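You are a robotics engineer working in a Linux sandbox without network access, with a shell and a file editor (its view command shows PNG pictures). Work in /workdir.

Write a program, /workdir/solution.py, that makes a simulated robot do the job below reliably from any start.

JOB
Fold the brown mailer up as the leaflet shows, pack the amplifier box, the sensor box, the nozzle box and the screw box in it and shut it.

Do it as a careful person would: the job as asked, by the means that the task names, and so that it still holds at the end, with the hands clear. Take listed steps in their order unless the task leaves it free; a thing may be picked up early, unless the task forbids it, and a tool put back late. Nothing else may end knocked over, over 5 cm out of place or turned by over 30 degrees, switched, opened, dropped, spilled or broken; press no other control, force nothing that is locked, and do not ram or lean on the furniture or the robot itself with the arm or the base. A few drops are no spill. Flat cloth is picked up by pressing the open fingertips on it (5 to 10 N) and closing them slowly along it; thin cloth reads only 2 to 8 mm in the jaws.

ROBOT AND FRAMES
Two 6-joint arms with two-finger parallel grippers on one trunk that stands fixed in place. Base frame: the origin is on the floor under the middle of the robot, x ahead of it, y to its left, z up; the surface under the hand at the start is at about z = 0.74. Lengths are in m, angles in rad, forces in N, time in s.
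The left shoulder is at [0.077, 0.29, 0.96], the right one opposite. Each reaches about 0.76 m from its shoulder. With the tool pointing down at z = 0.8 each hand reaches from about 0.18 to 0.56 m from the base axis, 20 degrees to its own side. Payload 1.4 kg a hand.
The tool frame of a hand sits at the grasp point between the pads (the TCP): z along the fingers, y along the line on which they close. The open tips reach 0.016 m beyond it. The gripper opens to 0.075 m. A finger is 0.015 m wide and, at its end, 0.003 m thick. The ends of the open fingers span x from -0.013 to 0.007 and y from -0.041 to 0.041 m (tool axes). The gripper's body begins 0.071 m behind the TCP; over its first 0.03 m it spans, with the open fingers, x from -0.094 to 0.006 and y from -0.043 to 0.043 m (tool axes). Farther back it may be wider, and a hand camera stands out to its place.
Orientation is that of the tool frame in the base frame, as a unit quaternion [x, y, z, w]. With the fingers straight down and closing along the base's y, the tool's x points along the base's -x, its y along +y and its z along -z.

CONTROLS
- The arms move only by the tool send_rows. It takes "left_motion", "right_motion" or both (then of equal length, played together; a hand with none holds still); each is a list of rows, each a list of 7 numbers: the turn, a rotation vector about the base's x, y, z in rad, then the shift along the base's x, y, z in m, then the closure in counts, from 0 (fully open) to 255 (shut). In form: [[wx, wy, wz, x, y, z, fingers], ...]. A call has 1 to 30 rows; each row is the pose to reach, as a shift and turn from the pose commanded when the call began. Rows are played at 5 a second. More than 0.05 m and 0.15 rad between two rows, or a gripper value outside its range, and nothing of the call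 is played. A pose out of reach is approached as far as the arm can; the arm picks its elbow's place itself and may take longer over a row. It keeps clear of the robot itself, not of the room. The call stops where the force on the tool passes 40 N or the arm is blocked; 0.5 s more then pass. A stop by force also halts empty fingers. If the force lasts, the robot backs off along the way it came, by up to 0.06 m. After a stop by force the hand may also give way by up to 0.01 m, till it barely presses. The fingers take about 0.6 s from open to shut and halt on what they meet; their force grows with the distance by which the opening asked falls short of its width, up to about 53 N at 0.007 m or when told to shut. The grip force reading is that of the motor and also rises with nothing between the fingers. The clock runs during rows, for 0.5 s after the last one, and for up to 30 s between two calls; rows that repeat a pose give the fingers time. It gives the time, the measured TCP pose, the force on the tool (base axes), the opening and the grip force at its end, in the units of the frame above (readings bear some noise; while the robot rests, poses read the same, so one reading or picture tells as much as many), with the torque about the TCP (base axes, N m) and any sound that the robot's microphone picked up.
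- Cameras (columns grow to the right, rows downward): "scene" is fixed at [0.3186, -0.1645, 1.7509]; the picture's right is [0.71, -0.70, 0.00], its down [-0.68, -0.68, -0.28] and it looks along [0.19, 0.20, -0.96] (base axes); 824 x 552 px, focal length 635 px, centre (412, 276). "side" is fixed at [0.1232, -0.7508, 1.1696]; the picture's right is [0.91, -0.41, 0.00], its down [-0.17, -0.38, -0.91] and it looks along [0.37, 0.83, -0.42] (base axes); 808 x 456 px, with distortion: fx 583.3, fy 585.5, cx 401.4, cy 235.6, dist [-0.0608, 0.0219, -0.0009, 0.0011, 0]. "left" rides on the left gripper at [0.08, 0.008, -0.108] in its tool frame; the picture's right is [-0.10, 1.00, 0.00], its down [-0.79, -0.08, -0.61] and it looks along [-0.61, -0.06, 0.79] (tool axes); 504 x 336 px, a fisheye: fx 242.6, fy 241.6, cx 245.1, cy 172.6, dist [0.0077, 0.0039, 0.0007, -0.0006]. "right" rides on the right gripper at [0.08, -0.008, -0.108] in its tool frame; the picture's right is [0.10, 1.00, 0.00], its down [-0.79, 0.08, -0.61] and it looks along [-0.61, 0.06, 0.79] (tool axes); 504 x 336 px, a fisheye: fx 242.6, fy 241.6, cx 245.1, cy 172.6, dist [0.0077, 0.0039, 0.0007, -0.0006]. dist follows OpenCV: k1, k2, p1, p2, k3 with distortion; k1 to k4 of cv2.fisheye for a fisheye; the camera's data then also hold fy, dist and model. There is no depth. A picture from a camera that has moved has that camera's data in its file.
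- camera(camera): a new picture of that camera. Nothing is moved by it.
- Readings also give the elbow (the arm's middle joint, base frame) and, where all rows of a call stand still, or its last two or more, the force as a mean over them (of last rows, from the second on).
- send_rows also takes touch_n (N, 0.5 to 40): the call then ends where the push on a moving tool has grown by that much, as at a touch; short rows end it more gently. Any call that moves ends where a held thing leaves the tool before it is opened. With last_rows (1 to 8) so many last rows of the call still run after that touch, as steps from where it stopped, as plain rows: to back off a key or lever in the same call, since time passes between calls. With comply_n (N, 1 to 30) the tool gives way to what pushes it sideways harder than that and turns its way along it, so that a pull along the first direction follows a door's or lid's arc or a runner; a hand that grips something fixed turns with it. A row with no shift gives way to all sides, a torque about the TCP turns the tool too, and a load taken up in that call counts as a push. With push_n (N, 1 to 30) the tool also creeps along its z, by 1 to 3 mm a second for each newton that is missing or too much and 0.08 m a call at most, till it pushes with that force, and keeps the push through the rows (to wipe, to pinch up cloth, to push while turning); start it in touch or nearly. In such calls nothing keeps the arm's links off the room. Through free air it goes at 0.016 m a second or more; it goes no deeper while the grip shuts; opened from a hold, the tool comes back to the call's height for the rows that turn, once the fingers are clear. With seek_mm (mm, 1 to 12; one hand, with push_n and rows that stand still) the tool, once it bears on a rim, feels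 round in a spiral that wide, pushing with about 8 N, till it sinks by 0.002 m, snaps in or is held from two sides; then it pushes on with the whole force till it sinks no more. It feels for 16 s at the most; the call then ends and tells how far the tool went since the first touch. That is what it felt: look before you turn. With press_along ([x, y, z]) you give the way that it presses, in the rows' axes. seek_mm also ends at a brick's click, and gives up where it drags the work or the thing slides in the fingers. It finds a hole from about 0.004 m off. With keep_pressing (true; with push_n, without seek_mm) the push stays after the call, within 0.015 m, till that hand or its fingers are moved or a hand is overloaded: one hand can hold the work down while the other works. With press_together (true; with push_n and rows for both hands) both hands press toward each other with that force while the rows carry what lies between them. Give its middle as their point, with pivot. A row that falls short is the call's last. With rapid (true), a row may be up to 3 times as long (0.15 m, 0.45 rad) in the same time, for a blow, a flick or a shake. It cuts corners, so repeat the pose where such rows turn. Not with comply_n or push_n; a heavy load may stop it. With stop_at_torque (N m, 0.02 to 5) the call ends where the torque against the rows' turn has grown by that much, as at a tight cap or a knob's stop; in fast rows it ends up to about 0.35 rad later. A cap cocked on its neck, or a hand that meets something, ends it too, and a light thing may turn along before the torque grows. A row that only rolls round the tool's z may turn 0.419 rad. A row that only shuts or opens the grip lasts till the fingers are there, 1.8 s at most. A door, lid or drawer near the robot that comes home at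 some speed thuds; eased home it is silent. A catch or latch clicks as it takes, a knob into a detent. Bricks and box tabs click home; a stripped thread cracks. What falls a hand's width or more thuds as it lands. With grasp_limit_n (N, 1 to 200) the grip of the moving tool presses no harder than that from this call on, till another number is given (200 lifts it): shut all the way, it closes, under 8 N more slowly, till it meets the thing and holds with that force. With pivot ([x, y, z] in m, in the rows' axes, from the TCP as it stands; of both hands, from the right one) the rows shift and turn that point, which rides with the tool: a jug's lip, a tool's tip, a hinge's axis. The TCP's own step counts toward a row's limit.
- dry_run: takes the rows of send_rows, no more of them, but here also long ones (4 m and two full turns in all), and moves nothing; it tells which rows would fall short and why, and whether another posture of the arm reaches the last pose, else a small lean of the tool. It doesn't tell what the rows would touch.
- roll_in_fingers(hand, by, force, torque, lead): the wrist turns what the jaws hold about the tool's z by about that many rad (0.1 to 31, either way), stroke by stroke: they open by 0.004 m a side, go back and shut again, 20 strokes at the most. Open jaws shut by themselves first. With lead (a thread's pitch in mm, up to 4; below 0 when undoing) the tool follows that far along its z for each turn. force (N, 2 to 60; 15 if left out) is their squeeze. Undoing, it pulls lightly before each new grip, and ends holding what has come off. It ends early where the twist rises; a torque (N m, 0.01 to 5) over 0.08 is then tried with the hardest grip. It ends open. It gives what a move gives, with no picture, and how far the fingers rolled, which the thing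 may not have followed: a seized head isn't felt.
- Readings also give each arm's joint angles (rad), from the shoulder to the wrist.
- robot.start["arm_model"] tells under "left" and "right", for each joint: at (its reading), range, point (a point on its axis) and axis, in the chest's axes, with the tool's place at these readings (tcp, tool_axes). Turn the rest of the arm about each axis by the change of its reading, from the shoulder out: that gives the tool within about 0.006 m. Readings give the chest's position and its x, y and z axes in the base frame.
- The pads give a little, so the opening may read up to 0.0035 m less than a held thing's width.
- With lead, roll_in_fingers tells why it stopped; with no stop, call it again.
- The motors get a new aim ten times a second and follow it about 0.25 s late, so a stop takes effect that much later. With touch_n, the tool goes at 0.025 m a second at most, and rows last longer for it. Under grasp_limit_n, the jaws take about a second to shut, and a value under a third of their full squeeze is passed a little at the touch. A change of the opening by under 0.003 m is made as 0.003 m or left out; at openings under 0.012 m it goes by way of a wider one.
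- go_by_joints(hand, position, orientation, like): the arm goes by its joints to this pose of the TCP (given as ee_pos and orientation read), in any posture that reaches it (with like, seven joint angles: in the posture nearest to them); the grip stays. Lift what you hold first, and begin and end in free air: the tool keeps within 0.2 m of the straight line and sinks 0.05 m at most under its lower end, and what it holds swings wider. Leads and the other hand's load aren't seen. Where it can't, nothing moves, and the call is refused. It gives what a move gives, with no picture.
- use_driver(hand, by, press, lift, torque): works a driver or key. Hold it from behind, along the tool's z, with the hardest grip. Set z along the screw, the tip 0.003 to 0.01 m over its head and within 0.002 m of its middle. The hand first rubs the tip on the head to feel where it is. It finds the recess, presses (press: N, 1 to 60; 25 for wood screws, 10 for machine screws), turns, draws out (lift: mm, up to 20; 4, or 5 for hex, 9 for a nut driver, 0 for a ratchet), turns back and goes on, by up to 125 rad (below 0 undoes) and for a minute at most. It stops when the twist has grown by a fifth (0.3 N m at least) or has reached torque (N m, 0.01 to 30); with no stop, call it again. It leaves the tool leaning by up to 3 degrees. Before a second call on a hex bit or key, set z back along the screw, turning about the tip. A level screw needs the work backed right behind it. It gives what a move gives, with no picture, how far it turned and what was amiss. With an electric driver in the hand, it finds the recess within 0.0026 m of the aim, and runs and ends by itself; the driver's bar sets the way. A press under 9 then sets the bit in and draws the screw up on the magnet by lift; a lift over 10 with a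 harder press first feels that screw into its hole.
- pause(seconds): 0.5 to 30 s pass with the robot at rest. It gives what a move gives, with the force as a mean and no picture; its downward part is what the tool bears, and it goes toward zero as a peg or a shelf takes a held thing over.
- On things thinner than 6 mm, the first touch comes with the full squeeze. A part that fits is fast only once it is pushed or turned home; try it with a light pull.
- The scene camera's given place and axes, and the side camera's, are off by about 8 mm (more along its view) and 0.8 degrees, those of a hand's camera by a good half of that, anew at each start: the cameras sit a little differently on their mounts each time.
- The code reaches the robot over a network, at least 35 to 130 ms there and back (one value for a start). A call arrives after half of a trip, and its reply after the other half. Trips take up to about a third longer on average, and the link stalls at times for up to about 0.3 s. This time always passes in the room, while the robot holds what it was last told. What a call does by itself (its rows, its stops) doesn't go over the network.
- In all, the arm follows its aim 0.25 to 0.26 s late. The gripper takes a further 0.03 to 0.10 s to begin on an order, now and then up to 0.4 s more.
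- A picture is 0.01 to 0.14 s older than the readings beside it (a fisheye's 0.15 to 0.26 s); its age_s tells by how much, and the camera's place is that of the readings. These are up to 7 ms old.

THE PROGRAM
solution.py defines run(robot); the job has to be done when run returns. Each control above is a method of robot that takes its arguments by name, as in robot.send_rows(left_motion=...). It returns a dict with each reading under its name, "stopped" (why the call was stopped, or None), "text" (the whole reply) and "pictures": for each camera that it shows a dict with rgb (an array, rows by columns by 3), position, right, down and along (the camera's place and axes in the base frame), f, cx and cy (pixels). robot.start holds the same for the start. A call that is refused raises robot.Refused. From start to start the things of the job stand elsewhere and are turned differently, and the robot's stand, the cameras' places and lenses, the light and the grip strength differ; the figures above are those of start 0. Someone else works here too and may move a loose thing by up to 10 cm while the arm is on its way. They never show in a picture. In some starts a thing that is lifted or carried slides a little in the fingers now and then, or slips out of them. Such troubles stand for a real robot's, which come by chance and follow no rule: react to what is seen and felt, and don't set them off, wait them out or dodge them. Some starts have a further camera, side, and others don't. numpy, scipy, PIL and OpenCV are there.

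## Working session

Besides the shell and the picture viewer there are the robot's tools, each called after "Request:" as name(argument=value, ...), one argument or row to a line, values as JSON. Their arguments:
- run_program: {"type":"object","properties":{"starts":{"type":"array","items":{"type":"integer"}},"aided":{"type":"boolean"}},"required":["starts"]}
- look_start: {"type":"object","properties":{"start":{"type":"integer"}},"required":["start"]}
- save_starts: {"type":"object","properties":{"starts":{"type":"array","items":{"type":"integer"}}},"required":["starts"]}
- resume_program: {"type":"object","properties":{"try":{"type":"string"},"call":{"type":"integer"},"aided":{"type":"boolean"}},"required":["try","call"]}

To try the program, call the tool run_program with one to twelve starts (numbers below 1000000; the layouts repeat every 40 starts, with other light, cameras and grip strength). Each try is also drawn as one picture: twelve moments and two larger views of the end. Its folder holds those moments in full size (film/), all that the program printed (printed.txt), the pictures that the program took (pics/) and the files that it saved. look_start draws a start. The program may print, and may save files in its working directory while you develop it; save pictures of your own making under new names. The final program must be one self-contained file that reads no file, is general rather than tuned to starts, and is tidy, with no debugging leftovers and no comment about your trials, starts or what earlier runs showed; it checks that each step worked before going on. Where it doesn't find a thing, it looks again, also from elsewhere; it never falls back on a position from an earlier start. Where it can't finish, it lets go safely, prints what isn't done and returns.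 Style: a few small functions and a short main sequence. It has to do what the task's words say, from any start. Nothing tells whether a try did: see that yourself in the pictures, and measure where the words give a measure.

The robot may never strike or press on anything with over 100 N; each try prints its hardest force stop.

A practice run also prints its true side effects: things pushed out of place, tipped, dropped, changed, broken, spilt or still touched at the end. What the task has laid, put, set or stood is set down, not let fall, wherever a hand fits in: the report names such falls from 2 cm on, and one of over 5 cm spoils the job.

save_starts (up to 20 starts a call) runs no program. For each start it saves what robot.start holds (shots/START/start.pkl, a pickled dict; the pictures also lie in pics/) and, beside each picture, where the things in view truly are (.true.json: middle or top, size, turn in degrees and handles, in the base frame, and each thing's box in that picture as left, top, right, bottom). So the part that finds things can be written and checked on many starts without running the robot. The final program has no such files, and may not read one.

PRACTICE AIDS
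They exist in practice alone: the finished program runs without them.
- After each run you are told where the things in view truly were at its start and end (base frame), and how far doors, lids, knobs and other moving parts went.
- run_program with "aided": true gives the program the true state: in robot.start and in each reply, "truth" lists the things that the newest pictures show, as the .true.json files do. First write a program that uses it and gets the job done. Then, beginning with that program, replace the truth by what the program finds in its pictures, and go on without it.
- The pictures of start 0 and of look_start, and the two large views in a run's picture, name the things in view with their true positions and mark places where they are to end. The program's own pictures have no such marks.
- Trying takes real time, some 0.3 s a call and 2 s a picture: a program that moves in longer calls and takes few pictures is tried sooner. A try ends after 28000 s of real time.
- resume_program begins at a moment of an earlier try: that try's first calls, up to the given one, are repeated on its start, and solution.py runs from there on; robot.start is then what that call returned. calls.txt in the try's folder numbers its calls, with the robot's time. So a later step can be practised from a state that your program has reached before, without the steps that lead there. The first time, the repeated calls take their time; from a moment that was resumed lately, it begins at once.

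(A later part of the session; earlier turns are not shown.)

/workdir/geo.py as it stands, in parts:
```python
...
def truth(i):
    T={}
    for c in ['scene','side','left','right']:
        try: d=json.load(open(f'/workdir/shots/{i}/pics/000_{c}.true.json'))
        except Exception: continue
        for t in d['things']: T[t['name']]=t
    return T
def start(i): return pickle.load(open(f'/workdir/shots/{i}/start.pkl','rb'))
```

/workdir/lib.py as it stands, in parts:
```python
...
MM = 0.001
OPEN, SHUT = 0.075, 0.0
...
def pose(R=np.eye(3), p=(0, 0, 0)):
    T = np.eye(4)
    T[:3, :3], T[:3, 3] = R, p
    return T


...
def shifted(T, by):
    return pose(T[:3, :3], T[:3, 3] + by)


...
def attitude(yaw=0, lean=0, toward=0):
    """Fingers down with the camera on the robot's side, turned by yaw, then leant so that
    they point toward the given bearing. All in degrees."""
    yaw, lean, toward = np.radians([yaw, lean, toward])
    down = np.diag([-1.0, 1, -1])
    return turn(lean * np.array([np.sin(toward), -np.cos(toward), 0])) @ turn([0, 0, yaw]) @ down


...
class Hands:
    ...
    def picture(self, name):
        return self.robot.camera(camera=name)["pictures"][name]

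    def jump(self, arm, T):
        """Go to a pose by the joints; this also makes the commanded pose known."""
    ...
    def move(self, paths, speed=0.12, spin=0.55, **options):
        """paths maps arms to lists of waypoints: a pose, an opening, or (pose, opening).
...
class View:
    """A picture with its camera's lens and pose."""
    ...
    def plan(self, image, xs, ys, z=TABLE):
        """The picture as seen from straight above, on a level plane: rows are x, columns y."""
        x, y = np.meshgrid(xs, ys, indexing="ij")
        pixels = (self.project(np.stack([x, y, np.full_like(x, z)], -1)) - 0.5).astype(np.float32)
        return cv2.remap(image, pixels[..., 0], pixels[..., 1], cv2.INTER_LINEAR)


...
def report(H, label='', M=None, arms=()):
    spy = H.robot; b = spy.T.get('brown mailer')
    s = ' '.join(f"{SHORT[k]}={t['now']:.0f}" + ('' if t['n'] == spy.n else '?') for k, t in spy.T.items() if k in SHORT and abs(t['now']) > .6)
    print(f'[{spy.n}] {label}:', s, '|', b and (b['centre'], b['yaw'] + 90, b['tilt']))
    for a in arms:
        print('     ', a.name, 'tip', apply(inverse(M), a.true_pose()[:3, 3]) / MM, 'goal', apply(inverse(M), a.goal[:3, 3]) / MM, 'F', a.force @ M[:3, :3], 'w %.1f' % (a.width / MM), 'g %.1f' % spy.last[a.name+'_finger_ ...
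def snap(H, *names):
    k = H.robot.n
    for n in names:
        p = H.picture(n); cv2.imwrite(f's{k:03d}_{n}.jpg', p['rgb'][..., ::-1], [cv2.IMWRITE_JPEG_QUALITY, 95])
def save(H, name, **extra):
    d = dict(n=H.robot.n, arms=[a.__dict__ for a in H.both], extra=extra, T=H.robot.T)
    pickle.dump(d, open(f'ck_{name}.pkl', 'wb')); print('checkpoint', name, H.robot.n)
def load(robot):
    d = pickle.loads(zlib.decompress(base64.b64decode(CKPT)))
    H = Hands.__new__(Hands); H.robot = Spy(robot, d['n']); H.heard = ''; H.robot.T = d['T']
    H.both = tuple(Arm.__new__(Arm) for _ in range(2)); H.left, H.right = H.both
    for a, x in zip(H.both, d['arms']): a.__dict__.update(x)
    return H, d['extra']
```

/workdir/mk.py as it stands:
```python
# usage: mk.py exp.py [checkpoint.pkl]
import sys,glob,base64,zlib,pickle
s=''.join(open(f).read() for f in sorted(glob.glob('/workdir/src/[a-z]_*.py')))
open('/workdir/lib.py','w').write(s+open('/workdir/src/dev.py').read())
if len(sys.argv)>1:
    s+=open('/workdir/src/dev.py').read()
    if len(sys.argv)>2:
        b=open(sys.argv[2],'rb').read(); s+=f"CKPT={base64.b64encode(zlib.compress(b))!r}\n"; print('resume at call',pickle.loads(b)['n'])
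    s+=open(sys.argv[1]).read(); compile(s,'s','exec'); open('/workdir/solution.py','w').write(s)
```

Request:
resume_program(
  try="007_start8",
  call=45,
)

```text
start 8: the program ran to its end; ended at 38 s after 31 calls; force stops 0; side effects: none; picture: runs/020_start8/film.png
truly, at the start (base frame, m): brown mailer middle [0.401, 0.007, 0.741], turned -88.0 degrees; amplifier box middle [0.462, 0.265, 0.749], turned 133.0 degrees; brown mailer inside top [0.405, 0.007, 0.743], turned -88.0 degrees; sensor box middle [0.324, 0.325, 0.749], turned 123.0 degrees; nozzle box middle [0.532, -0.334, 0.749], turned -128.0 degrees; screw box middle [0.513, -0.239, 0.749], turned -66.0 degrees; brown mailer left front ear middle [0.315, 0.118, 0.741], turned to -0.0 degrees (shut 90.0, open 0.0); brown mailer left wall top middle [0.396, 0.162, 0.741], turned to 0.0 degrees (shut 90.0, open 0.0); brown mailer left inner wall middle [0.395, 0.194, 0.741], turned to 0.0 degrees (shut 90.0, open 0.0); brown mailer left outer wall middle [0.397, 0.13, 0.741], turned to -0.0 degrees (shut 90.0, open 0.0); brown mailer front wall middle [0.318, 0.005, 0.741], turned to 0.0 degrees (shut 90.0, open 0.0); brown mailer left back ear middle [0.479, 0.123, 0.741], turned to 0.0 degrees (shut 90.0, open 0.0); brown mailer back wall middle [0.484, 0.01, 0.741], turned to -0.0 degrees (shut 90.0, open 0.0); blue t-shirt middle [0.478, -0.602, 0.73], its own corners (two of the hem, then the upper outer ends) [[0.555, -0.418, 0.722], [0.627, -0.493, 0.722], [0.454, -0.602, 0.733], [0.508, -0.618, 0.729]], the middle of its top edge [0.684, -0.715, 0.732], 29% lying open; brown mailer right front ear middle [0.322, -0.109, 0.741], turned to -0.0 degrees (shut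 90.0, open 0.0); brown mailer left lid wing middle [0.562, 0.115, 0.741], turned to 0.0 degrees (shut 90.0, open 0.0)
truly, at the end (base frame, m): brown mailer middle [0.401, 0.007, 0.741], turned -88.0 degrees; amplifier box middle [0.462, 0.265, 0.749], turned 133.0 degrees; brown mailer inside top [0.405, 0.007, 0.743], turned -88.0 degrees; sensor box middle [0.324, 0.325, 0.749], turned 123.0 degrees; nozzle box middle [0.532, -0.334, 0.749], turned -128.0 degrees; screw box middle [0.513, -0.239, 0.749], turned -66.0 degrees; brown mailer left inner wall middle [0.395, 0.194, 0.741], turned to 0.0 degrees (shut 90.0, open 0.0); blue t-shirt middle [0.478, -0.602, 0.73], its own corners (two of the hem, then the upper outer ends) [[0.555, -0.418, 0.722], [0.627, -0.493, 0.722], [0.454, -0.602, 0.733], [0.508, -0.618, 0.729]], the middle of its top edge [0.684, -0.715, 0.732], 29% lying open; brown mailer right inner wall middle [0.406, -0.179, 0.741], turned to 0.0 degrees (shut 90.0, open 0.0); brown mailer left wall top middle [0.396, 0.162, 0.741], turned to 0.0 degrees (shut 90.0, open 0.0); brown mailer left front ear middle [0.315, 0.118, 0.741], turned to -0.0 degrees (shut 90.0, open 0.0); brown mailer right wall top middle [0.405, -0.148, 0.741], turned to 0.0 degrees (shut 90.0, open 0.0); brown mailer left outer wall middle [0.397, 0.13, 0.741], turned to -0.0 degrees (shut 90.0, open 0.0); brown mailer right front ear middle [0.322, -0.109, 0.741], turned to -0.0 degrees (shut 90.0, open 0.0); brown mailer right outer wall middle [0.404, -0.115, 0.741], turned to -0.0 degrees (shut 90.0, open 0.0); spare lead coupler middle [0.238, 0.848, 0.807], turned 0.0 degrees
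truly, parts that move: brown mailer left front ear turns from 90 (shut) to 0 (open) degrees: -0 at the start, -0 to -0 on the way, -0 at the end; brown mailer left wall top turns from 90 (shut) to 0 (open) degrees: 0 at the start, 0 to 0 on the way, 0 at the end; brown mailer left inner wall turns from 90 (shut) to 0 (open) degrees: 0 at the start, 0 to 0 on the way, 0 at the end; brown mailer left outer wall turns from 90 (shut) to 0 (open) degrees: -0 at the start, -0 to -0 on the way, -0 at the end; brown mailer front wall turns from 90 (shut) to 0 (open) degrees: 0 at the start, 0 to 0 on the way, 0 at the end; brown mailer left back ear turns from 90 (shut) to 0 (open) degrees: 0 at the start, 0 to 0 on the way, 0 at the end; brown mailer back wall turns from 90 (shut) to 0 (open) degrees: -0 at the start, -0 to -0 on the way, -0 at the end; brown mailer right front ear turns from 90 (shut) to 0 (open) degrees: -0 at the start, -0 to -0 on the way, -0 at the end
["left hand would fall short: row 10, 11, 12, 13, 14, 15, 16, 17, 18, 19, 20, 21, 22, 23, 24, 25, 26, 27, 28, 29, 30 (row 10: the arm would meet the robot's body; short by 0.012 m and 0.0 rad; no clear posture reaches the last pose from here)"]
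0.05 0 [(0, 0.16, 'would me'), (15, 0.29, 'would me'), (30, 0.31, 'would me'), (45, 0.31, 'would me'), (60, 0.33, 'would me')]
0.05 -90 [(0, 0.22, 'would me'), (15, 0.24, 'would me'), (30, 0.26, 'would me'), (45, 0.31, 'would me'), (60, 0.37, 'would me')]
0.05 -150 [(0, 0.27, 'would me'), (15, 0.29, 'would me'), (30, 0.3, 'would me'), (45, 0.35, 'would me'), (60, 0.4, 'would me')]
0.2 0 [(0, 0.19, 'would me'), (15, 0.29, 'would me'), (30, 0.31, 'would me'), (45, 0.31, 'would me'), (60, 0.33, None)]
0.2 -90 [(0, 0.22, 'would me'), (15, 0.24, 'would me'), (30, 0.26, 'would me'), (45, 0.31, 'would me'), (60, 0.4, 'would me')]
0.2 -150 [(0, 0.4, None), (15, 0.4, None), (30, 0.4, None), (45, 0.4, None), (60, 0.4, 'would me')]
```

```bash
cd /workdir
cat > exp.py <<'E'
def run(robot):
    H,X=load(robot); L,R=H.both; M=X['M']
    P=lambda u,v,z,*att,w=0: M@pose(attitude(*att),MM*np.array([u,v,z]))@pose(p=[0,w*MM,0])
    def mv(p,lab,**k):
        H.move(p,**k); report(H,lab,M,list(p))
    F=lambda v,z,a,o: P(-77,v,z,0,a,90,w=o/2)
    H.move({R:[(F(85,60,-2,59),.059),F(85,8,-2,59)]},speed=.15); snap(H,'right')
    mv({R:[F(85,-40,-2,59)]},'down',speed=.06)
    R.opening=0
    mv({R:[F(85,-40,-2,59)]*5},'close',grasp_limit_n=7)
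    for a in (8,16,24,32,40,50):
        mv({R:[F(87,-42,a,53)]},f'tilt{a}',spin=.3)
        if a in (8,32): snap(H,'right')
    snap(H,'right','side')
    save(H,'lift',M=M)
    R.opening=OPEN
    mv({R:[F(87,-42,50,53)]*4},f'open',spin=.2,grasp_limit_n=200)
    H.move({R:[shifted(R.goal,[0,0,.09])]}); report(H,'away')
E
python3 mk.py exp.py runs/007_start8/ck_cal.pkl
```

```text
resume at call 45
```

Request:
resume_program(
  try="007_start8",
  call=45,
  aided=true,
)

```text
start 8: the program ran to its end; ended at 60 s after 16 calls; force stops 0; side effects: none; picture: runs/021_start8/film.png
truly, at the start (base frame, m): brown mailer middle [0.401, 0.007, 0.741], turned -88.0 degrees; amplifier box middle [0.462, 0.265, 0.749], turned 133.0 degrees; brown mailer inside top [0.405, 0.007, 0.743], turned -88.0 degrees; sensor box middle [0.324, 0.325, 0.749], turned 123.0 degrees; nozzle box middle [0.532, -0.334, 0.749], turned -128.0 degrees; screw box middle [0.513, -0.239, 0.749], turned -66.0 degrees; brown mailer left front ear middle [0.315, 0.118, 0.741], turned to -0.0 degrees (shut 90.0, open 0.0); brown mailer left wall top middle [0.396, 0.162, 0.741], turned to 0.0 degrees (shut 90.0, open 0.0); brown mailer left inner wall middle [0.395, 0.194, 0.741], turned to 0.0 degrees (shut 90.0, open 0.0); brown mailer left outer wall middle [0.397, 0.13, 0.741], turned to -0.0 degrees (shut 90.0, open 0.0); brown mailer front wall middle [0.318, 0.005, 0.741], turned to 0.0 degrees (shut 90.0, open 0.0); brown mailer left back ear middle [0.479, 0.123, 0.741], turned to 0.0 degrees (shut 90.0, open 0.0); brown mailer back wall middle [0.484, 0.01, 0.741], turned to -0.0 degrees (shut 90.0, open 0.0); blue t-shirt middle [0.478, -0.602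, 0.73], its own corners (two of the hem, then the upper outer ends) [[0.555, -0.418, 0.722], [0.627, -0.493, 0.722], [0.454, -0.602, 0.733], [0.508, -0.618, 0.729]], the middle of its top edge [0.684, -0.715, 0.732], 29% lying open; brown mailer right front ear middle [0.322, -0.109, 0.741], turned to -0.0 degrees (shut 90.0, open 0.0); brown mailer left lid wing middle [0.562, 0.115, 0.741], turned to 0.0 degrees (shut 90.0, open 0.0)
truly, at the end (base frame, m): brown mailer middle [0.402, 0.018, 0.742], turned -86.0 degrees; amplifier box middle [0.462, 0.265, 0.749], turned 133.0 degrees; brown mailer inside top [0.406, 0.018, 0.743], turned -86.0 degrees; sensor box middle [0.324, 0.325, 0.749], turned 123.0 degrees; nozzle box middle [0.532, -0.334, 0.749], turned -128.0 degrees; screw box middle [0.513, -0.239, 0.749], turned -66.0 degrees; brown mailer left front ear middle [0.312, 0.125, 0.742], turned to 0.1 degrees (shut 90.0, open 0.0); brown mailer front wall middle [0.319, 0.012, 0.742], turned to 0.0 degrees (shut 90.0, open 0.0); brown mailer left outer wall middle [0.393, 0.14, 0.742], turned to 0.0 degrees (shut 90.0, open 0.0); brown mailer left wall top middle [0.391, 0.172, 0.742], turned to 0.0 degrees (shut 90.0, open 0.0); brown mailer left inner wall middle [0.388, 0.204, 0.742], turned to -0.0 degrees (shut 90.0, open 0.0); brown mailer left back ear middle [0.475, 0.137, 0.742], turned to 0.0 degrees (shut 90.0, open 0.0); brown mailer back wall middle [0.485, 0.024, 0.742], turned to -0.0 degrees (shut 90.0, open 0.0); brown mailer right front ear middle [0.329, -0.102, 0.742], turned to 0.0 degrees (shut 90.0, open 0.0); brown mailer right outer wall middle [0.411, -0.105, 0.742], turned to -0.0 degrees (shut 90.0, open 0.0); brown mailer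 left lid wing middle [0.559, 0.133, 0.742], turned to 0.1 degrees (shut 90.0, open 0.0)
truly, parts that move: brown mailer left front ear turns from 90 (shut) to 0 (open) degrees: -0 at the start, -0 to 0.5 on the way, 0.1 at the end; brown mailer left wall top turns from 90 (shut) to 0 (open) degrees: 0 at the start, 0 to 0 on the way, 0 at the end; brown mailer left inner wall turns from 90 (shut) to 0 (open) degrees: 0 at the start, 0 to 0 on the way, -0 at the end; brown mailer left outer wall turns from 90 (shut) to 0 (open) degrees: -0 at the start, -0 to 0.1 on the way, 0 at the end; brown mailer front wall turns from 90 (shut) to 0 (open) degrees: 0 at the start, 0 to 0 on the way, 0 at the end; brown mailer left back ear turns from 90 (shut) to 0 (open) degrees: 0 at the start, 0 to 0 on the way, 0 at the end; brown mailer back wall turns from 90 (shut) to 0 (open) degrees: -0 at the start, -0.1 to -0 on the way, -0 at the end; brown mailer right front ear turns from 90 (shut) to 0 (open) degrees: -0 at the start, -0 to -0 on the way, 0 at the end
[48] down:  | ([0.401, 0.007, 0.742], 2.0, 0)
      right tip [-78.4 114.8  -0.9] goal [-77.  114.5 -41. ] F [-0.1 -1.9 14.8] w 60.1 g 0.0 rot 0.3
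[49] close:  | ([0.401, 0.007, 0.742], 2.0, 0)
      right tip [-78.7 113.7  -1.9] goal [-77.  114.5 -41. ] F [ 2.9  2.3 14.3] w 55.4 g 4.3 rot 0.3
[50] tilt8:  | ([0.4, 0.009, 0.742], 2.0, 0)
      right tip [-76.6 112.    3.2] goal [-77.  113.2 -38.3] F [-2.3 -3.6 13.4] w 39.9 g 0.4 rot 1.0
[52] tilt16:  | ([0.4, 0.013, 0.742], 1.0, 0)
      right tip [-76.1 109.9   4.3] goal [-77.  112.5 -34.7] F [ 5.7  1.  13. ] w 22.9 g 0.6 rot 1.8
[53] tilt24:  | ([0.4, 0.031, 0.742], -1.0, 0)
      right tip [-70.3 121.5   1.5] goal [-77.  111.2 -31.2] F [ 2.  -0.6  6.7] w 0.0 g 11.4 rot 3.5
[54] tilt32:  | ([0.401, 0.034, 0.742], -1.0, 0)
      right tip [-69.2 123.2   1.3] goal [-77.  109.5 -28. ] F [3.5 0.7 6.3] w 0.0 g 11.0 rot 4.5
[56] tilt40:  | ([0.401, 0.034, 0.742], -1.0, 0)
      right tip [-67.6 121.8   2.4] goal [-77.  107.3 -25. ] F [4.9 1.5 4.4] w 0.0 g 11.6 rot 5.1
[57] tilt50:  | ([0.401, 0.033, 0.742], -1.0, 0)
      right tip [-69.3 120.1   2.9] goal [-77.  104.  -21.7] F [0.4 2.5 5.6] w 0.0 g 11.5 rot 5.0
checkpoint lift 59
[60] open:  | ([0.402, 0.032, 0.742], 0.0, 0)
      right tip [-69.9 136.2  34.2] goal [-77.  104.  -21.7] F [-0.1  2.4  8.7] w 73.9 g 0.1 rot 12.3
[61] away:  | ([0.402, 0.018, 0.742], 4.0, 0)
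```

```bash
cd /workdir; cat mont.py; python3 - <<'E'
import cv2,numpy as np
fs=['runs/021_start8/s046_right.jpg','runs/021_start8/s050_right.jpg','runs/018_start8/s046_right.jpg','runs/018_start8/s052_right.jpg']
ims=[cv2.resize(cv2.imread(f)[50:200,140:380],None,fx=3,fy=3,interpolation=cv2.INTER_CUBIC) for f in fs]
cv2.imwrite('v/m.png',np.vstack([np.hstack(ims[:2]),np.hstack(ims[2:])]))
E
```

```text
import sys,glob
from PIL import Image, ImageDraw
def mont(files,out,cols=3,w=560,crop=None):
    ims=[Image.open(f).convert('RGB') for f in files]
    if crop: ims=[m.crop(crop) for m in ims]
    h=max(int(m.height*w/m.width) for m in ims)
    W=Image.new('RGB',(cols*w,-(-len(ims)//cols)*h))
    for i,(m,f) in enumerate(zip(ims,files)):
        m=m.resize((w,int(m.height*w/m.width)),Image.LANCZOS); ImageDraw.Draw(m).text((4,4),f.split('/')[-1],fill=(255,255,0))
        W.paste(m,((i%cols)*w,(i//cols)*h))
    W.save(out)
if __name__=='__main__':
    cols=int(sys.argv[1]); w=int(sys.argv[2]); a=sys.argv[3:]; crop=None
    if ',' in a[0]: crop=tuple(map(int,a[0].split(','))); a=a[1:]
    mont(a,'/workdir/v/m.png',cols,w,crop)
```

View /workdir/v/m.png

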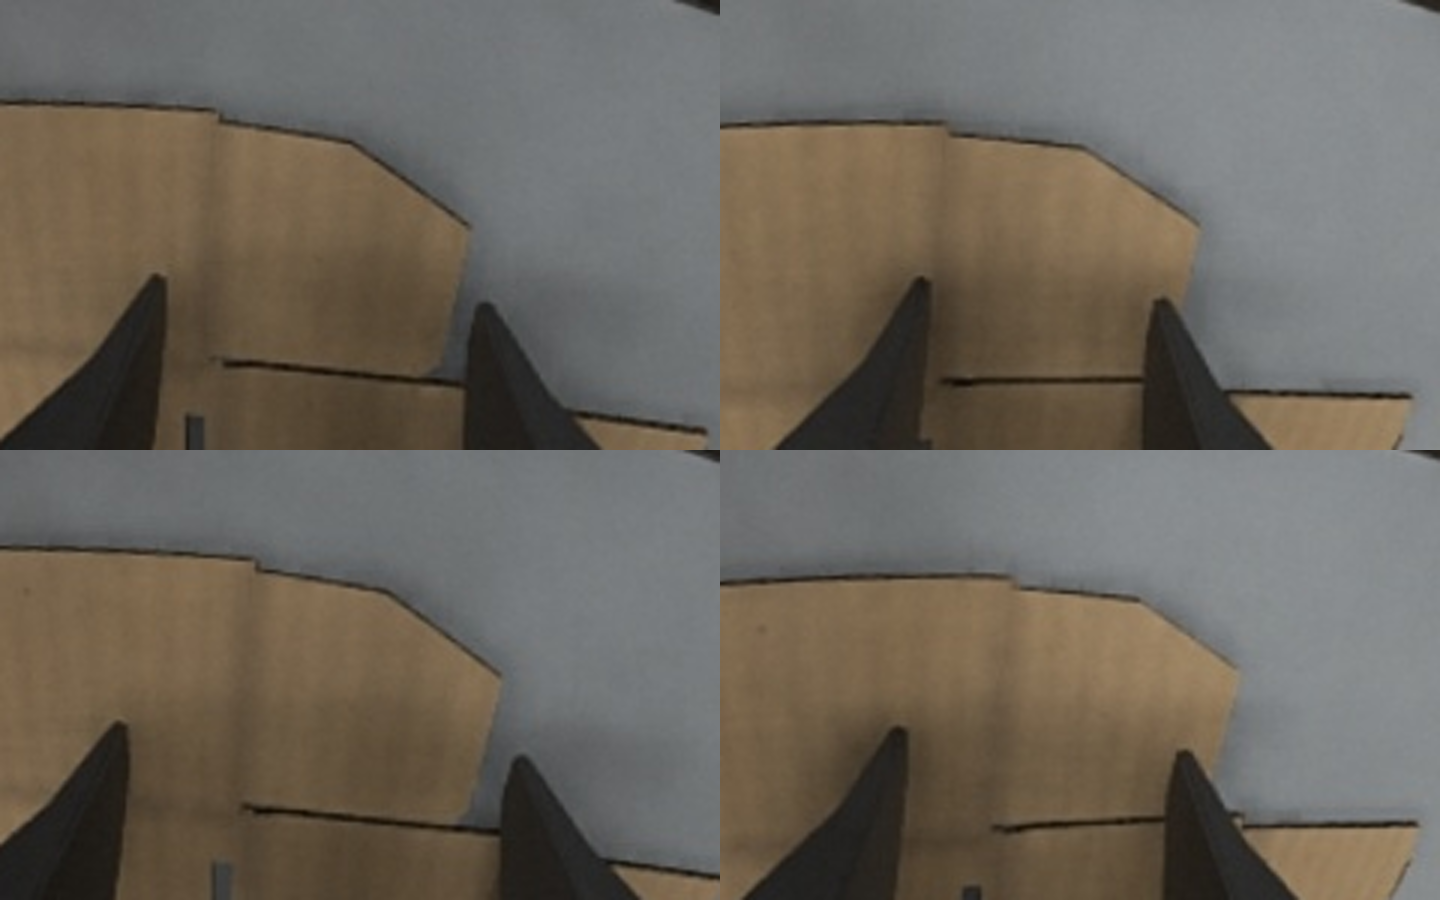

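```bash
cd /workdir; cat > exp.py <<'E'
def run(robot):
    H,X=load(robot); L,R=H.both; M=X['M']
    P=lambda u,v,z,*att,w=0: M@pose(attitude(*att),MM*np.array([u,v,z]))@pose(p=[0,w*MM,0])
    def mv(p,lab,**k):
        H.move(p,**k); report(H,lab,M,list(p))
    ar=(0,10,90)
    F=lambda v,z,a=7: P(-77,v,z,0,a,-90,w=-37.5)
    H.move({R:[(P(-77,-60,40,*ar),SHUT)],L:[F(146,50)]},speed=.2); mv({R:[P(-77,-60,-50,*ar)]},'hold',speed=.08)
    mv({L:[F(146,-4)]},'down',speed=.05)
    mv({L:[F(118,-4)]},'push',speed=.05); snap(H,'left')
    for a in (0,8,16,24,32,40,50):
        t=np.radians(a)
        mv({L:[F(90+50*np.cos(t)-22,50*np.sin(t)+2)]},f'arc{a}',speed=.04)
        if a==24: snap(H,'left')
    snap(H,'left','side')
    H.move({L:[F(160,40)]}); report(H,'away')
E
python3 mk.py exp.py runs/007_start8/ck_cal.pkl
```

```text
resume at call 45
```

Request:
resume_program(
  try="007_start8",
  call=45,
  aided=true,
)

```text
start 8: the program ran to its end; ended at 51 s after 16 calls; force stops 0; side effects: parcel front is still touched; picture: runs/022_start8/film.png
truly, at the start (base frame, m): brown mailer middle [0.401, 0.007, 0.741], turned -88.0 degrees; amplifier box middle [0.462, 0.265, 0.749], turned 133.0 degrees; brown mailer inside top [0.405, 0.007, 0.743], turned -88.0 degrees; sensor box middle [0.324, 0.325, 0.749], turned 123.0 degrees; nozzle box middle [0.532, -0.334, 0.749], turned -128.0 degrees; screw box middle [0.513, -0.239, 0.749], turned -66.0 degrees; brown mailer left front ear middle [0.315, 0.118, 0.741], turned to -0.0 degrees (shut 90.0, open 0.0); brown mailer left wall top middle [0.396, 0.162, 0.741], turned to 0.0 degrees (shut 90.0, open 0.0); brown mailer left inner wall middle [0.395, 0.194, 0.741], turned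 to 0.0 degrees (shut 90.0, open 0.0); brown mailer left outer wall middle [0.397, 0.13, 0.741], turned to -0.0 degrees (shut 90.0, open 0.0); brown mailer front wall middle [0.318, 0.005, 0.741], turned to 0.0 degrees (shut 90.0, open 0.0); brown mailer left back ear middle [0.479, 0.123, 0.741], turned to 0.0 degrees (shut 90.0, open 0.0); brown mailer back wall middle [0.484, 0.01, 0.741], turned to -0.0 degrees (shut 90.0, open 0.0); blue t-shirt middle [0.478, -0.602, 0.73], its own corners (two of the hem, then the upper outer ends) [[0.555, -0.418, 0.722], [0.627, -0.493, 0.722], [0.454, -0.602, 0.733], [0.508, -0.618, 0.729]], the middle of its top edge [0.684, -0.715, 0.732], 29% lying open; brown mailer right front ear middle [0.322, -0.109, 0.741], turned to -0.0 degrees (shut 90.0, open 0.0); brown mailer left lid wing middle [0.562, 0.115, 0.741], turned to 0.0 degrees (shut 90.0, open 0.0)
truly, at the end (base frame, m): brown mailer middle [0.401, 0.007, 0.741], turned -88.0 degrees; amplifier box middle [0.462, 0.265, 0.749], turned 133.0 degrees; brown mailer inside top [0.405, 0.007, 0.743], turned -88.0 degrees; sensor box middle [0.324, 0.325, 0.749], turned 123.0 degrees; nozzle box middle [0.532, -0.334, 0.749], turned -128.0 degrees; screw box middle [0.513, -0.239, 0.749], turned -66.0 degrees; brown mailer right front ear middle [0.322, -0.109, 0.741], turned to 0.0 degrees (shut 90.0, open 0.0); brown mailer left front ear middle [0.315, 0.118, 0.744], turned to 5.5 degrees (shut 90.0, open 0.0); brown mailer front wall middle [0.318, 0.005, 0.741], turned to 0.0 degrees (shut 90.0, open 0.0); brown mailer right outer wall middle [0.404, -0.115, 0.742], turned to 0.0 degrees (shut 90.0, open 0.0); brown mailer left outer wall middle [0.397, 0.13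, 0.742], turned to -0.0 degrees (shut 90.0, open 0.0); brown mailer left wall top middle [0.396, 0.162, 0.742], turned to -0.0 degrees (shut 90.0, open 0.0); brown mailer left inner wall middle [0.395, 0.194, 0.742], turned to -0.0 degrees (shut 90.0, open 0.0); brown mailer right wall top middle [0.405, -0.147, 0.742], turned to -0.0 degrees (shut 90.0, open 0.0); brown mailer right inner wall middle [0.406, -0.179, 0.742], turned to -0.0 degrees (shut 90.0, open 0.0); brown mailer right back ear middle [0.486, -0.104, 0.742], turned to 0.0 degrees (shut 90.0, open 0.0)
truly, parts that move: brown mailer left front ear turns from 90 (shut) to 0 (open) degrees: -0 at the start, -0 to 17.1 on the way, 5.5 at the end; brown mailer left wall top turns from 90 (shut) to 0 (open) degrees: 0 at the start, 0 to 0 on the way, -0 at the end; brown mailer left inner wall turns from 90 (shut) to 0 (open) degrees: 0 at the start, 0 to 0 on the way, -0 at the end; brown mailer left outer wall turns from 90 (shut) to 0 (open) degrees: -0 at the start, -0 to -0 on the way, -0 at the end; brown mailer front wall turns from 90 (shut) to 0 (open) degrees: 0 at the start, 0 to 0 on the way, 0 at the end; brown mailer left back ear turns from 90 (shut) to 0 (open) degrees: 0 at the start, 0 to 0 on the way, -0 at the end; brown mailer back wall turns from 90 (shut) to 0 (open) degrees: -0 at the start, -0 to -0 on the way, -0 at the end; brown mailer right front ear turns from 90 (shut) to 0 (open) degrees: -0 at the start, -0 to -0 on the way, 0 at the end
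[47] hold:  | ([0.401, 0.007, 0.741], 2.0, 0)
      right tip [-78.  -60.2  -2.6] goal [-77. -60. -50.] F [-5.4 -8.9 31.3] w 0.0 g 39.3 rot 2.3
[48] down:  | ([0.401, 0.007, 0.741], 2.0, 0)
      left tip [-78.5 108.8   1.2] goal [-77.  108.8   0.6] F [-0.3  0.5  4.2] w 75.0 g 0.0 rot 0.3
[49] push:  | ([0.401, 0.007, 0.741], 2.0, 0)
      left tip [-79.4  99.7  -1.1] goal [-77.   80.8   0.6] F [-3.   6.2  2.5] w 75.0 g 0.3 rot 3.8
[51] arc0: Lfe=2 | ([0.401, 0.007, 0.741], 2.0, 0)
      left tip [-79.7 100.3   1. ] goal [-77.   80.8   6.6] F [ 5.5  0.5 -4.5] w 75.0 g 0.5 rot 4.2
[52] arc8: Lfe=9 | ([0.401, 0.007, 0.741], 2.0, 0)
      left tip [-79.5  99.3   8.1] goal [-77.   80.3  13.5] F [ 0.7  4.7 -4.6] w 75.0 g 0.2 rot 4.0
[53] arc16: Lfe=17 | ([0.401, 0.007, 0.741], 2.0, 0)
      left tip [-79.   98.6  14.5] goal [-77.   78.8  20.4] F [-0.6  4.  -4.9] w 75.0 g 0.0 rot 4.0
[54] arc24: Lfe=6 | ([0.401, 0.007, 0.741], 2.0, 0)
      left tip [-82.2  91.7  22.4] goal [-77.   76.5  26.9] F [ 0.3  0.8 -3.1] w 75.0 g 0.0 rot 3.2
[56] arc32: Lfe=6 | ([0.401, 0.007, 0.741], 2.0, 0)
      left tip [-75.5  77.7  31. ] goal [-77.   73.2  33.1] F [ 1.   1.1 -2.9] w 75.0 g 0.1 rot 1.4
[57] arc40: Lfe=6 | ([0.401, 0.007, 0.741], 2.0, 0)
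      left tip [-75.2  73.   36.1] goal [-77.   69.1  38.7] F [ 0.4 -0.2 -5.1] w 75.0 g 0.1 rot 1.4
[58] arc50: Lfe=6 | ([0.401, 0.007, 0.741], 2.0, 0)
      left tip [-74.9  67.1  42.8] goal [-77.   62.9  44.9] F [-0.1  0.7 -2.8] w 75.0 g 0.1 rot 1.4
[61] away: Lfe=6 | ([0.401, 0.007, 0.741], 2.0, 0)
```

```bash
cd /workdir
cat > exp.py <<'E'
def run(robot):
    H,X=load(robot); L,R=H.both; M=X['M']
    P=lambda u,v,z,*att,w=0: M@pose(attitude(*att),MM*np.array([u,v,z]))@pose(p=[0,w*MM,0])
    def mv(p,lab,**k):
        H.move(p,**k); report(H,lab,M,list(p))
    ar=(0,10,90)
    F=lambda v,z,a=12: P(-77,v,z,0,a,-90,w=-37.5)
    H.move({R:[(P(-77,-60,40,*ar),SHUT)],L:[F(146,50)]},speed=.2); mv({R:[P(-77,-60,-50,*ar)]},'hold',speed=.08)
    mv({L:[F(146,-4)]},'down',speed=.05)
    mv({L:[F(98,-4)]},'push',speed=.05); snap(H,'left')
    for a in (5,15,22,30,38,46,55):
        t=np.radians(a)
        mv({L:[F(90+8*np.cos(t),50*np.sin(t)-42*np.sin(t)*.4+4,12-a*.5)]},f'arc{a}',speed=.04)
        if a==30: snap(H,'left')
    snap(H,'left','side')
    H.move({L:[F(160,40)]}); report(H,'away')
    save(H,'ear',M=M)
E
python3 mk.py exp.py runs/007_start8/ck_cal.pkl
```

```text
resume at call 45
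```

Request:
resume_program(
  try="007_start8",
  call=45,
  aided=true,
)

```text
start 8: the program ran to its end; ended at 51 s after 16 calls; force stops 0; side effects: parcel front is still touched; picture: runs/023_start8/film.png
truly, at the start (base frame, m): brown mailer middle [0.401, 0.007, 0.741], turned -88.0 degrees; amplifier box middle [0.462, 0.265, 0.749], turned 133.0 degrees; brown mailer inside top [0.405, 0.007, 0.743], turned -88.0 degrees; sensor box middle [0.324, 0.325, 0.749], turned 123.0 degrees; nozzle box middle [0.532, -0.334, 0.749], turned -128.0 degrees; screw box middle [0.513, -0.239, 0.749], turned -66.0 degrees; brown mailer left front ear middle [0.315, 0.118, 0.741], turned to -0.0 degrees (shut 90.0, open 0.0); brown mailer left wall top middle [0.396, 0.162, 0.741], turned to 0.0 degrees (shut 90.0, open 0.0); brown mailer left inner wall middle [0.395, 0.194, 0.741], turned to 0.0 degrees (shut 90.0, open 0.0); brown mailer left outer wall middle [0.397, 0.13, 0.741], turned to -0.0 degrees (shut 90.0, open 0.0); brown mailer front wall middle [0.318, 0.005, 0.741], turned to 0.0 degrees (shut 90.0, open 0.0); brown mailer left back ear middle [0.479, 0.123, 0.741], turned to 0.0 degrees (shut 90.0, open 0.0); brown mailer back wall middle [0.484, 0.01, 0.741], turned to -0.0 degrees (shut 90.0, open 0.0); blue t-shirt middle [0.478, -0.602, 0.73], its own corners (two of the hem, then the upper outer ends) [[0.555, -0.418, 0.722], [0.627, -0.493, 0.722], [0.454, -0.602, 0.733], [0.508, -0.618, 0.729]], the middle of its top edge [0.684, -0.715, 0.732], 29% lying open; brown mailer right front ear middle [0.322, -0.109, 0.741], turned to -0.0 degrees (shut 90.0, open 0.0); brown mailer left lid wing middle [0.562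, 0.115, 0.741], turned to 0.0 degrees (shut 90.0, open 0.0)
truly, at the end (base frame, m): brown mailer middle [0.401, 0.007, 0.742], turned -88.0 degrees; amplifier box middle [0.462, 0.265, 0.749], turned 133.0 degrees; brown mailer inside top [0.405, 0.007, 0.743], turned -88.0 degrees; sensor box middle [0.324, 0.325, 0.749], turned 123.0 degrees; nozzle box middle [0.532, -0.334, 0.749], turned -128.0 degrees; screw box middle [0.513, -0.239, 0.749], turned -66.0 degrees; brown mailer right front ear middle [0.322, -0.109, 0.741], turned to 0.0 degrees (shut 90.0, open 0.0); brown mailer left front ear middle [0.315, 0.117, 0.748], turned to 17.1 degrees (shut 90.0, open 0.0); brown mailer front wall middle [0.318, 0.005, 0.741], turned to 0.0 degrees (shut 90.0, open 0.0); brown mailer right outer wall middle [0.404, -0.115, 0.742], turned to 0.0 degrees (shut 90.0, open 0.0); brown mailer left outer wall middle [0.397, 0.13, 0.742], turned to 0.0 degrees (shut 90.0, open 0.0); brown mailer left wall top middle [0.396, 0.162, 0.742], turned to -0.0 degrees (shut 90.0, open 0.0); brown mailer right wall top middle [0.405, -0.148, 0.742], turned to -0.0 degrees (shut 90.0, open 0.0); brown mailer left inner wall middle [0.395, 0.194, 0.742], turned to -0.0 degrees (shut 90.0, open 0.0); brown mailer right inner wall middle [0.406, -0.179, 0.742], turned to -0.0 degrees (shut 90.0, open 0.0); brown mailer right back ear middle [0.486, -0.104, 0.742], turned to 0.0 degrees (shut 90.0, open 0.0)
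truly, parts that move: brown mailer left front ear turns from 90 (shut) to 0 (open) degrees: -0 at the start, -0 to 39.4 on the way, 17.1 at the end; brown mailer left wall top turns from 90 (shut) to 0 (open) degrees: 0 at the start, 0 to 0 on the way, -0 at the end; brown mailer left inner wall turns from 90 (shut) to 0 (open) degrees: 0 at the start, 0 to 0 on the way, -0 at the end; brown mailer left outer wall turns from 90 (shut) to 0 (open) degrees: -0 at the start, -0 to -0 on the way, 0 at the end; brown mailer front wall turns from 90 (shut) to 0 (open) degrees: 0 at the start, 0 to 0 on the way, 0 at the end; brown mailer left back ear turns from 90 (shut) to 0 (open) degrees: 0 at the start, 0 to 0 on the way, -0 at the end; brown mailer back wall turns from 90 (shut) to 0 (open) degrees: -0 at the start, -0 to -0 on the way, -0 at the end; brown mailer right front ear turns from 90 (shut) to 0 (open) degrees: -0 at the start, -0 to -0 on the way, 0 at the end
[47] hold:  | ([0.401, 0.007, 0.741], 2.0, 0)
      right tip [-78.1 -60.2  -2.7] goal [-77. -60. -50.] F [ -5.2 -10.   30.9] w 0.0 g 39.3 rot 2.3
[48] down:  | ([0.401, 0.007, 0.741], 2.0, 0)
      left tip [-78.5 109.4   4.2] goal [-77.  109.3   3.8] F [-0.1  0.7  5.5] w 75.0 g 0.0 rot 0.4
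[49] push:  | ([0.401, 0.007, 0.741], 2.0, 0)
      left tip [-79.5  98.9  -0.7] goal [-77.   61.3   3.8] F [-4.1 12.5  4.9] w 75.0 g 0.2 rot 7.9
[51] arc5: Lfe=8 | ([0.401, 0.007, 0.741], 2.0, 0)
      left tip [-79.1  98.4   5.1] goal [-77.   61.   13.1] F [ 1.3  7.  -3. ] w 75.0 g 0.2 rot 7.9
[52] arc15: Lfe=21 | ([0.401, 0.007, 0.741], 2.0, 0)
      left tip [-80.3  96.4  12.3] goal [-77.   60.3  15.5] F [-5.7 11.3  3.3] w 75.0 g 0.2 rot 7.7
[53] arc22: Lfe=27 | ([0.401, 0.007, 0.741], 2.0, 0)
      left tip [-80.   94.6  15.4] goal [-77.   59.9  17.1] F [-2.8  9.9  2.4] w 75.0 g 0.3 rot 7.0
[54] arc30: Lfe=36 | ([0.401, 0.007, 0.741], 2.0, 0)
      left tip [-80.4  90.7  20.4] goal [-77.   59.5  18.6] F [-3.   9.3  2.4] w 75.0 g 0.3 rot 6.4
[56] arc38: Lfe=39 | ([0.401, 0.007, 0.741], 2.0, 0)
      left tip [-80.6  89.6  21.3] goal [-77.   59.1  19.9] F [-2.9  9.   3.6] w 75.0 g 0.0 rot 4.0
  TXT 57 ['left hand out of reach, approached as far as the arm can: row 1 (row 1: the arm would meet the other arm; short by 0.002 m and 0.07 rad)']
[57] arc46: Lfe=39 | ([0.401, 0.007, 0.741], 2.0, 0)
      left tip [-80.6  89.6  21.3] goal [-80.6  89.6  21.3] F [-2.9  7.9  3.1] w 75.0 g 0.3 rot 0.0
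  TXT 58 ['left hand out of reach, approached as far as the arm can: row 1 (row 1: the arm would meet the other arm; short by 0.008 m and 0.035 rad)']
[58] arc55: Lfe=39 | ([0.401, 0.007, 0.741], 2.0, 0)
      left tip [-80.6  89.6  21.3] goal [-80.6  89.6  21.3] F [-2.9  9.1  2.9] w 75.0 g 0.0 rot 0.0
[61] away: Lfe=17 | ([0.401, 0.007, 0.742], 2.0, 0)
checkpoint ear 61
```

```bash
cd /workdir
cat > exp.py <<'E'
def run(robot):
    H,X=load(robot); L,R=H.both; M=X['M']; H.jump(L,shifted(L.goal,[0,0.01,0.02]))
    P=lambda u,v,z,*att,w=0: M@pose(attitude(*att),MM*np.array([u,v,z]))@pose(p=[0,w*MM,0])
    def mv(p,lab,**k):
        H.move(p,**k); report(H,lab,M,list(p))
    F=lambda v,z,a=45: P(-80,v,z,0,a,-90)
    arc=lambda a,r=40: F(90+r*np.cos(np.radians(a))+2*np.sin(np.radians(a)),3+r*np.sin(np.radians(a)))
    H.move({L:[(F(160,40),SHUT),F(155,4),F(130,4)]},speed=.08); report(H,'under')
    for top in (60,90,120,150,180):
        mv({L:[arc(a) for a in range(20,top+1,10)]},f'to {top}',speed=.07)
        if top in(90,180): snap(H,'left','side')
        H.move({L:[arc(a) for a in range(top-10,9,-10)]},speed=.1); report(H,'   released')
    H.robot.pause(seconds=5); report(H,'5s');H.robot.pause(seconds=25); report(H,'30s'); snap(H,'left','side')
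    save(H,'ear',M=M)
E
python3 mk.py exp.py runs/023_start8/ck_ear.pkl
```

```text
resume at call 61
```

Request:
resume_program(
  try="023_start8",
  call=61,
  aided=true,
)

```text
start 8: the program ran to its end; ended at 115 s after 20 calls; force stops 0; side effects: parcel front is still touched; picture: runs/024_start8/film.png
truly, at the start (base frame, m): brown mailer middle [0.401, 0.007, 0.741], turned -88.0 degrees; amplifier box middle [0.462, 0.265, 0.749], turned 133.0 degrees; brown mailer inside top [0.405, 0.007, 0.743], turned -88.0 degrees; sensor box middle [0.324, 0.325, 0.749], turned 123.0 degrees; nozzle box middle [0.532, -0.334, 0.749], turned -128.0 degrees; screw box middle [0.513, -0.239, 0.749], turned -66.0 degrees; brown mailer left front ear middle [0.315, 0.118, 0.741], turned to -0.0 degrees (shut 90.0, open 0.0); brown mailer left wall top middle [0.396, 0.162, 0.741], turned to 0.0 degrees (shut 90.0, open 0.0); brown mailer left inner wall middle [0.395, 0.194, 0.741], turned to 0.0 degrees (shut 90.0, open 0.0); brown mailer left outer wall middle [0.397, 0.13, 0.741], turned to -0.0 degrees (shut 90.0, open 0.0); brown mailer front wall middle [0.318, 0.005, 0.741], turned to 0.0 degrees (shut 90.0, open 0.0); brown mailer left back ear middle [0.479, 0.123, 0.741], turned to 0.0 degrees (shut 90.0, open 0.0); brown mailer back wall middle [0.484, 0.01, 0.741], turned to -0.0 degrees (shut 90.0, open 0.0); blue t-shirt middle [0.478, -0.602, 0.73], its own corners (two of the hem, then the upper outer ends) [[0.555, -0.418, 0.722], [0.627, -0.493, 0.722], [0.454, -0.602, 0.733], [0.508, -0.618, 0.729]], the middle of its top edge [0.684, -0.715, 0.732], 29% lying open; brown mailer right front ear middle [0.322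, -0.109, 0.741], turned to -0.0 degrees (shut 90.0, open 0.0); brown mailer left lid wing middle [0.562, 0.115, 0.741], turned to 0.0 degrees (shut 90.0, open 0.0)
truly, at the end (base frame, m): brown mailer middle [0.401, 0.009, 0.742], turned -88.0 degrees; amplifier box middle [0.462, 0.265, 0.749], turned 133.0 degrees; brown mailer inside top [0.405, 0.009, 0.743], turned -88.0 degrees; sensor box middle [0.324, 0.325, 0.749], turned 123.0 degrees; nozzle box middle [0.532, -0.334, 0.749], turned -128.0 degrees; screw box middle [0.513, -0.239, 0.749], turned -66.0 degrees; brown mailer left front ear middle [0.316, 0.096, 0.765], turned to 89.7 degrees (shut 90.0, open 0.0); brown mailer right front ear middle [0.323, -0.108, 0.742], turned to 0.1 degrees (shut 90.0, open 0.0); brown mailer front wall middle [0.318, 0.006, 0.741], turned to 0.1 degrees (shut 90.0, open 0.0); brown mailer left wall top middle [0.395, 0.163, 0.742], turned to -0.0 degrees (shut 90.0, open 0.0); brown mailer left outer wall middle [0.396, 0.131, 0.742], turned to 0.0 degrees (shut 90.0, open 0.0); brown mailer right outer wall middle [0.405, -0.114, 0.742], turned to 0.1 degrees (shut 90.0, open 0.0); brown mailer left inner wall middle [0.394, 0.195, 0.742], turned to -0.0 degrees (shut 90.0, open 0.0); brown mailer right wall top middle [0.406, -0.146, 0.742], turned to -0.0 degrees (shut 90.0, open 0.0); brown mailer right inner wall middle [0.407, -0.178, 0.742], turned to -0.0 degrees (shut 90.0, open 0.0); brown mailer right back ear middle [0.486, -0.102, 0.742], turned to -0.0 degrees (shut 90.0, open 0.0)
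truly, parts that move: brown mailer left front ear turns from 90 (shut) to 0 (open) degrees: -0 at the start, -0 to 172 on the way, 89.7 at the end; brown mailer left wall top turns from 90 (shut) to 0 (open) degrees: 0 at the start, 0 to 0 on the way, -0 at the end; brown mailer left inner wall turns from 90 (shut) to 0 (open) degrees: 0 at the start, 0 to 0 on the way, -0 at the end; brown mailer left outer wall turns from 90 (shut) to 0 (open) degrees: -0 at the start, -0 to -0 on the way, 0 at the end; brown mailer front wall turns from 90 (shut) to 0 (open) degrees: 0 at the start, 0 to 0.1 on the way, 0.1 at the end; brown mailer left back ear turns from 90 (shut) to 0 (open) degrees: 0 at the start, 0 to 0 on the way, -0 at the end; brown mailer back wall turns from 90 (shut) to 0 (open) degrees: -0 at the start, -0 to -0 on the way, -0 at the end; brown mailer right front ear turns from 90 (shut) to 0 (open) degrees: -0 at the start, -0 to 0.1 on the way, 0.1 at the end
[63] under: Lfe=21 | ([0.401, 0.007, 0.742], 2.0, 0)
[64] to 60: Lfe=58 | ([0.401, 0.007, 0.742], 2.0, 0)
      left tip [-81.7 115.8  33.4] goal [-80.  111.7  37.6] F [ 4.2  1.8 -5.2] w 0.0 g 39.0 rot 1.1
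[65]    released: Lfe=28 | ([0.401, 0.007, 0.742], 2.0, 0)
[66] to 90: Lfe=87 | ([0.401, 0.007, 0.742], 2.0, 0)
      left tip [-81.6  94.5  40.6] goal [-80.  92.  43.] F [-0.3  1.5 -2.8] w 0.0 g 38.7 rot 0.9
[69]    released: Lfe=43 | ([0.401, 0.008, 0.742], 2.0, 0)
[70] to 120: Lfe=116 | ([0.401, 0.008, 0.742], 2.0, 0)
      left tip [-81.9  73.6  36.7] goal [-80.   71.7  37.6] F [-2.   2.1  3.6] w 0.0 g 39.2 rot 0.6
[71]    released: Lfe=58 | ([0.401, 0.008, 0.742], 2.0, 0)
[72] to 150: Lfe=145 | ([0.401, 0.008, 0.742], 2.0, 0)
      left tip [-80.7  56.2  23.9] goal [-80.   56.4  23. ] F [-3.4  2.2  3. ] w 0.0 g 39.3 rot 0.3
[73]    released: Lfe=74 | ([0.401, 0.008, 0.742], 2.0, 0)
[74] to 180: Lfe=172 | ([0.401, 0.008, 0.742], 2.0, 0)
      left tip [-81.   48.6   6.2] goal [-80.  50.   3.] F [-2.7  3.2  5. ] w 0.0 g 39.2 rot 0.5
[77]    released: Lfe=90 | ([0.401, 0.008, 0.742], 2.0, 0)
[78] 5s: Lfe=90 | ([0.401, 0.008, 0.742], 2.0, 0)
[79] 30s: Lfe=90 | ([0.401, 0.009, 0.742], 2.0, 0)
checkpoint ear 81
```

```bash
cd /workdir
cat geo.py | head -30; cat > t.py <<'E'
from lib import *
import geo,sys
def planview(i,cell=.0028):
    s=geo.start(i); v=View(s['pictures']['scene']); T=geo.truth(i)
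    xs,ys=np.arange(.95,.05,-cell),np.arange(.65,-.65,-cell)
    im=v.plan(v.rgb,xs,ys)[...,::-1].copy()
    for x in np.arange(.2,.9,.1): r=int((xs[0]-x)/cell); im[r,::6]=(0,255,0)
    for y in np.arange(-.6,.61,.2): c=int((ys[0]-y)/cell); im[::6,c]=(0,255,0)
    cv2.putText(im,str(i),(5,20),0,.7,(0,255,255),2)
    return im
ims=[planview(i) for i in map(int,sys.argv[1:])]
cv2.imwrite('v/m.png',np.vstack([np.hstack(ims[k:k+4]) for k in range(0,len(ims),4)]))
E
python3 t.py 0 1 2 3 4 5 6 7 9 10 11 12 13 14 17 29
```

```text
import numpy as np, cv2, json, pickle
def project(p, X):
    X=np.asarray(X,float); d=X-np.asarray(p['position'])
    x=d@np.asarray(p['right']); y=d@np.asarray(p['down']); z=d@np.asarray(p['along'])
    f=p['f']; fy=p.get('fy',f); m=p.get('model')
    if m=='fisheye':
        r=np.hypot(x,y)+1e-12; th=np.arctan2(r,z); k=p['dist']; t2=th*th
        s=th*(1+t2*(k[0]+t2*(k[1]+t2*(k[2]+t2*k[3]))))/r
        a,b=x*s,y*s
    else:
        a,b=x/z,y/z
        if 'dist' in p:
            k1,k2,p1,p2,k3=p['dist']; r2=a*a+b*b; s=1+r2*(k1+r2*(k2+r2*k3))
            a,b=a*s+2*p1*a*b+p2*(r2+2*a*a), b*s+p1*(r2+2*b*b)+2*p2*a*b
    return np.stack([p['cx']+f*a,p['cy']+fy*b],-1)
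def truth(i):
    T={}
    for c in ['scene','side','left','right']:
        try: d=json.load(open(f'/workdir/shots/{i}/pics/000_{c}.true.json'))
        except Exception: continue
        for t in d['things']: T[t['name']]=t
    return T
def start(i): return pickle.load(open(f'/workdir/shots/{i}/start.pkl','rb'))
```

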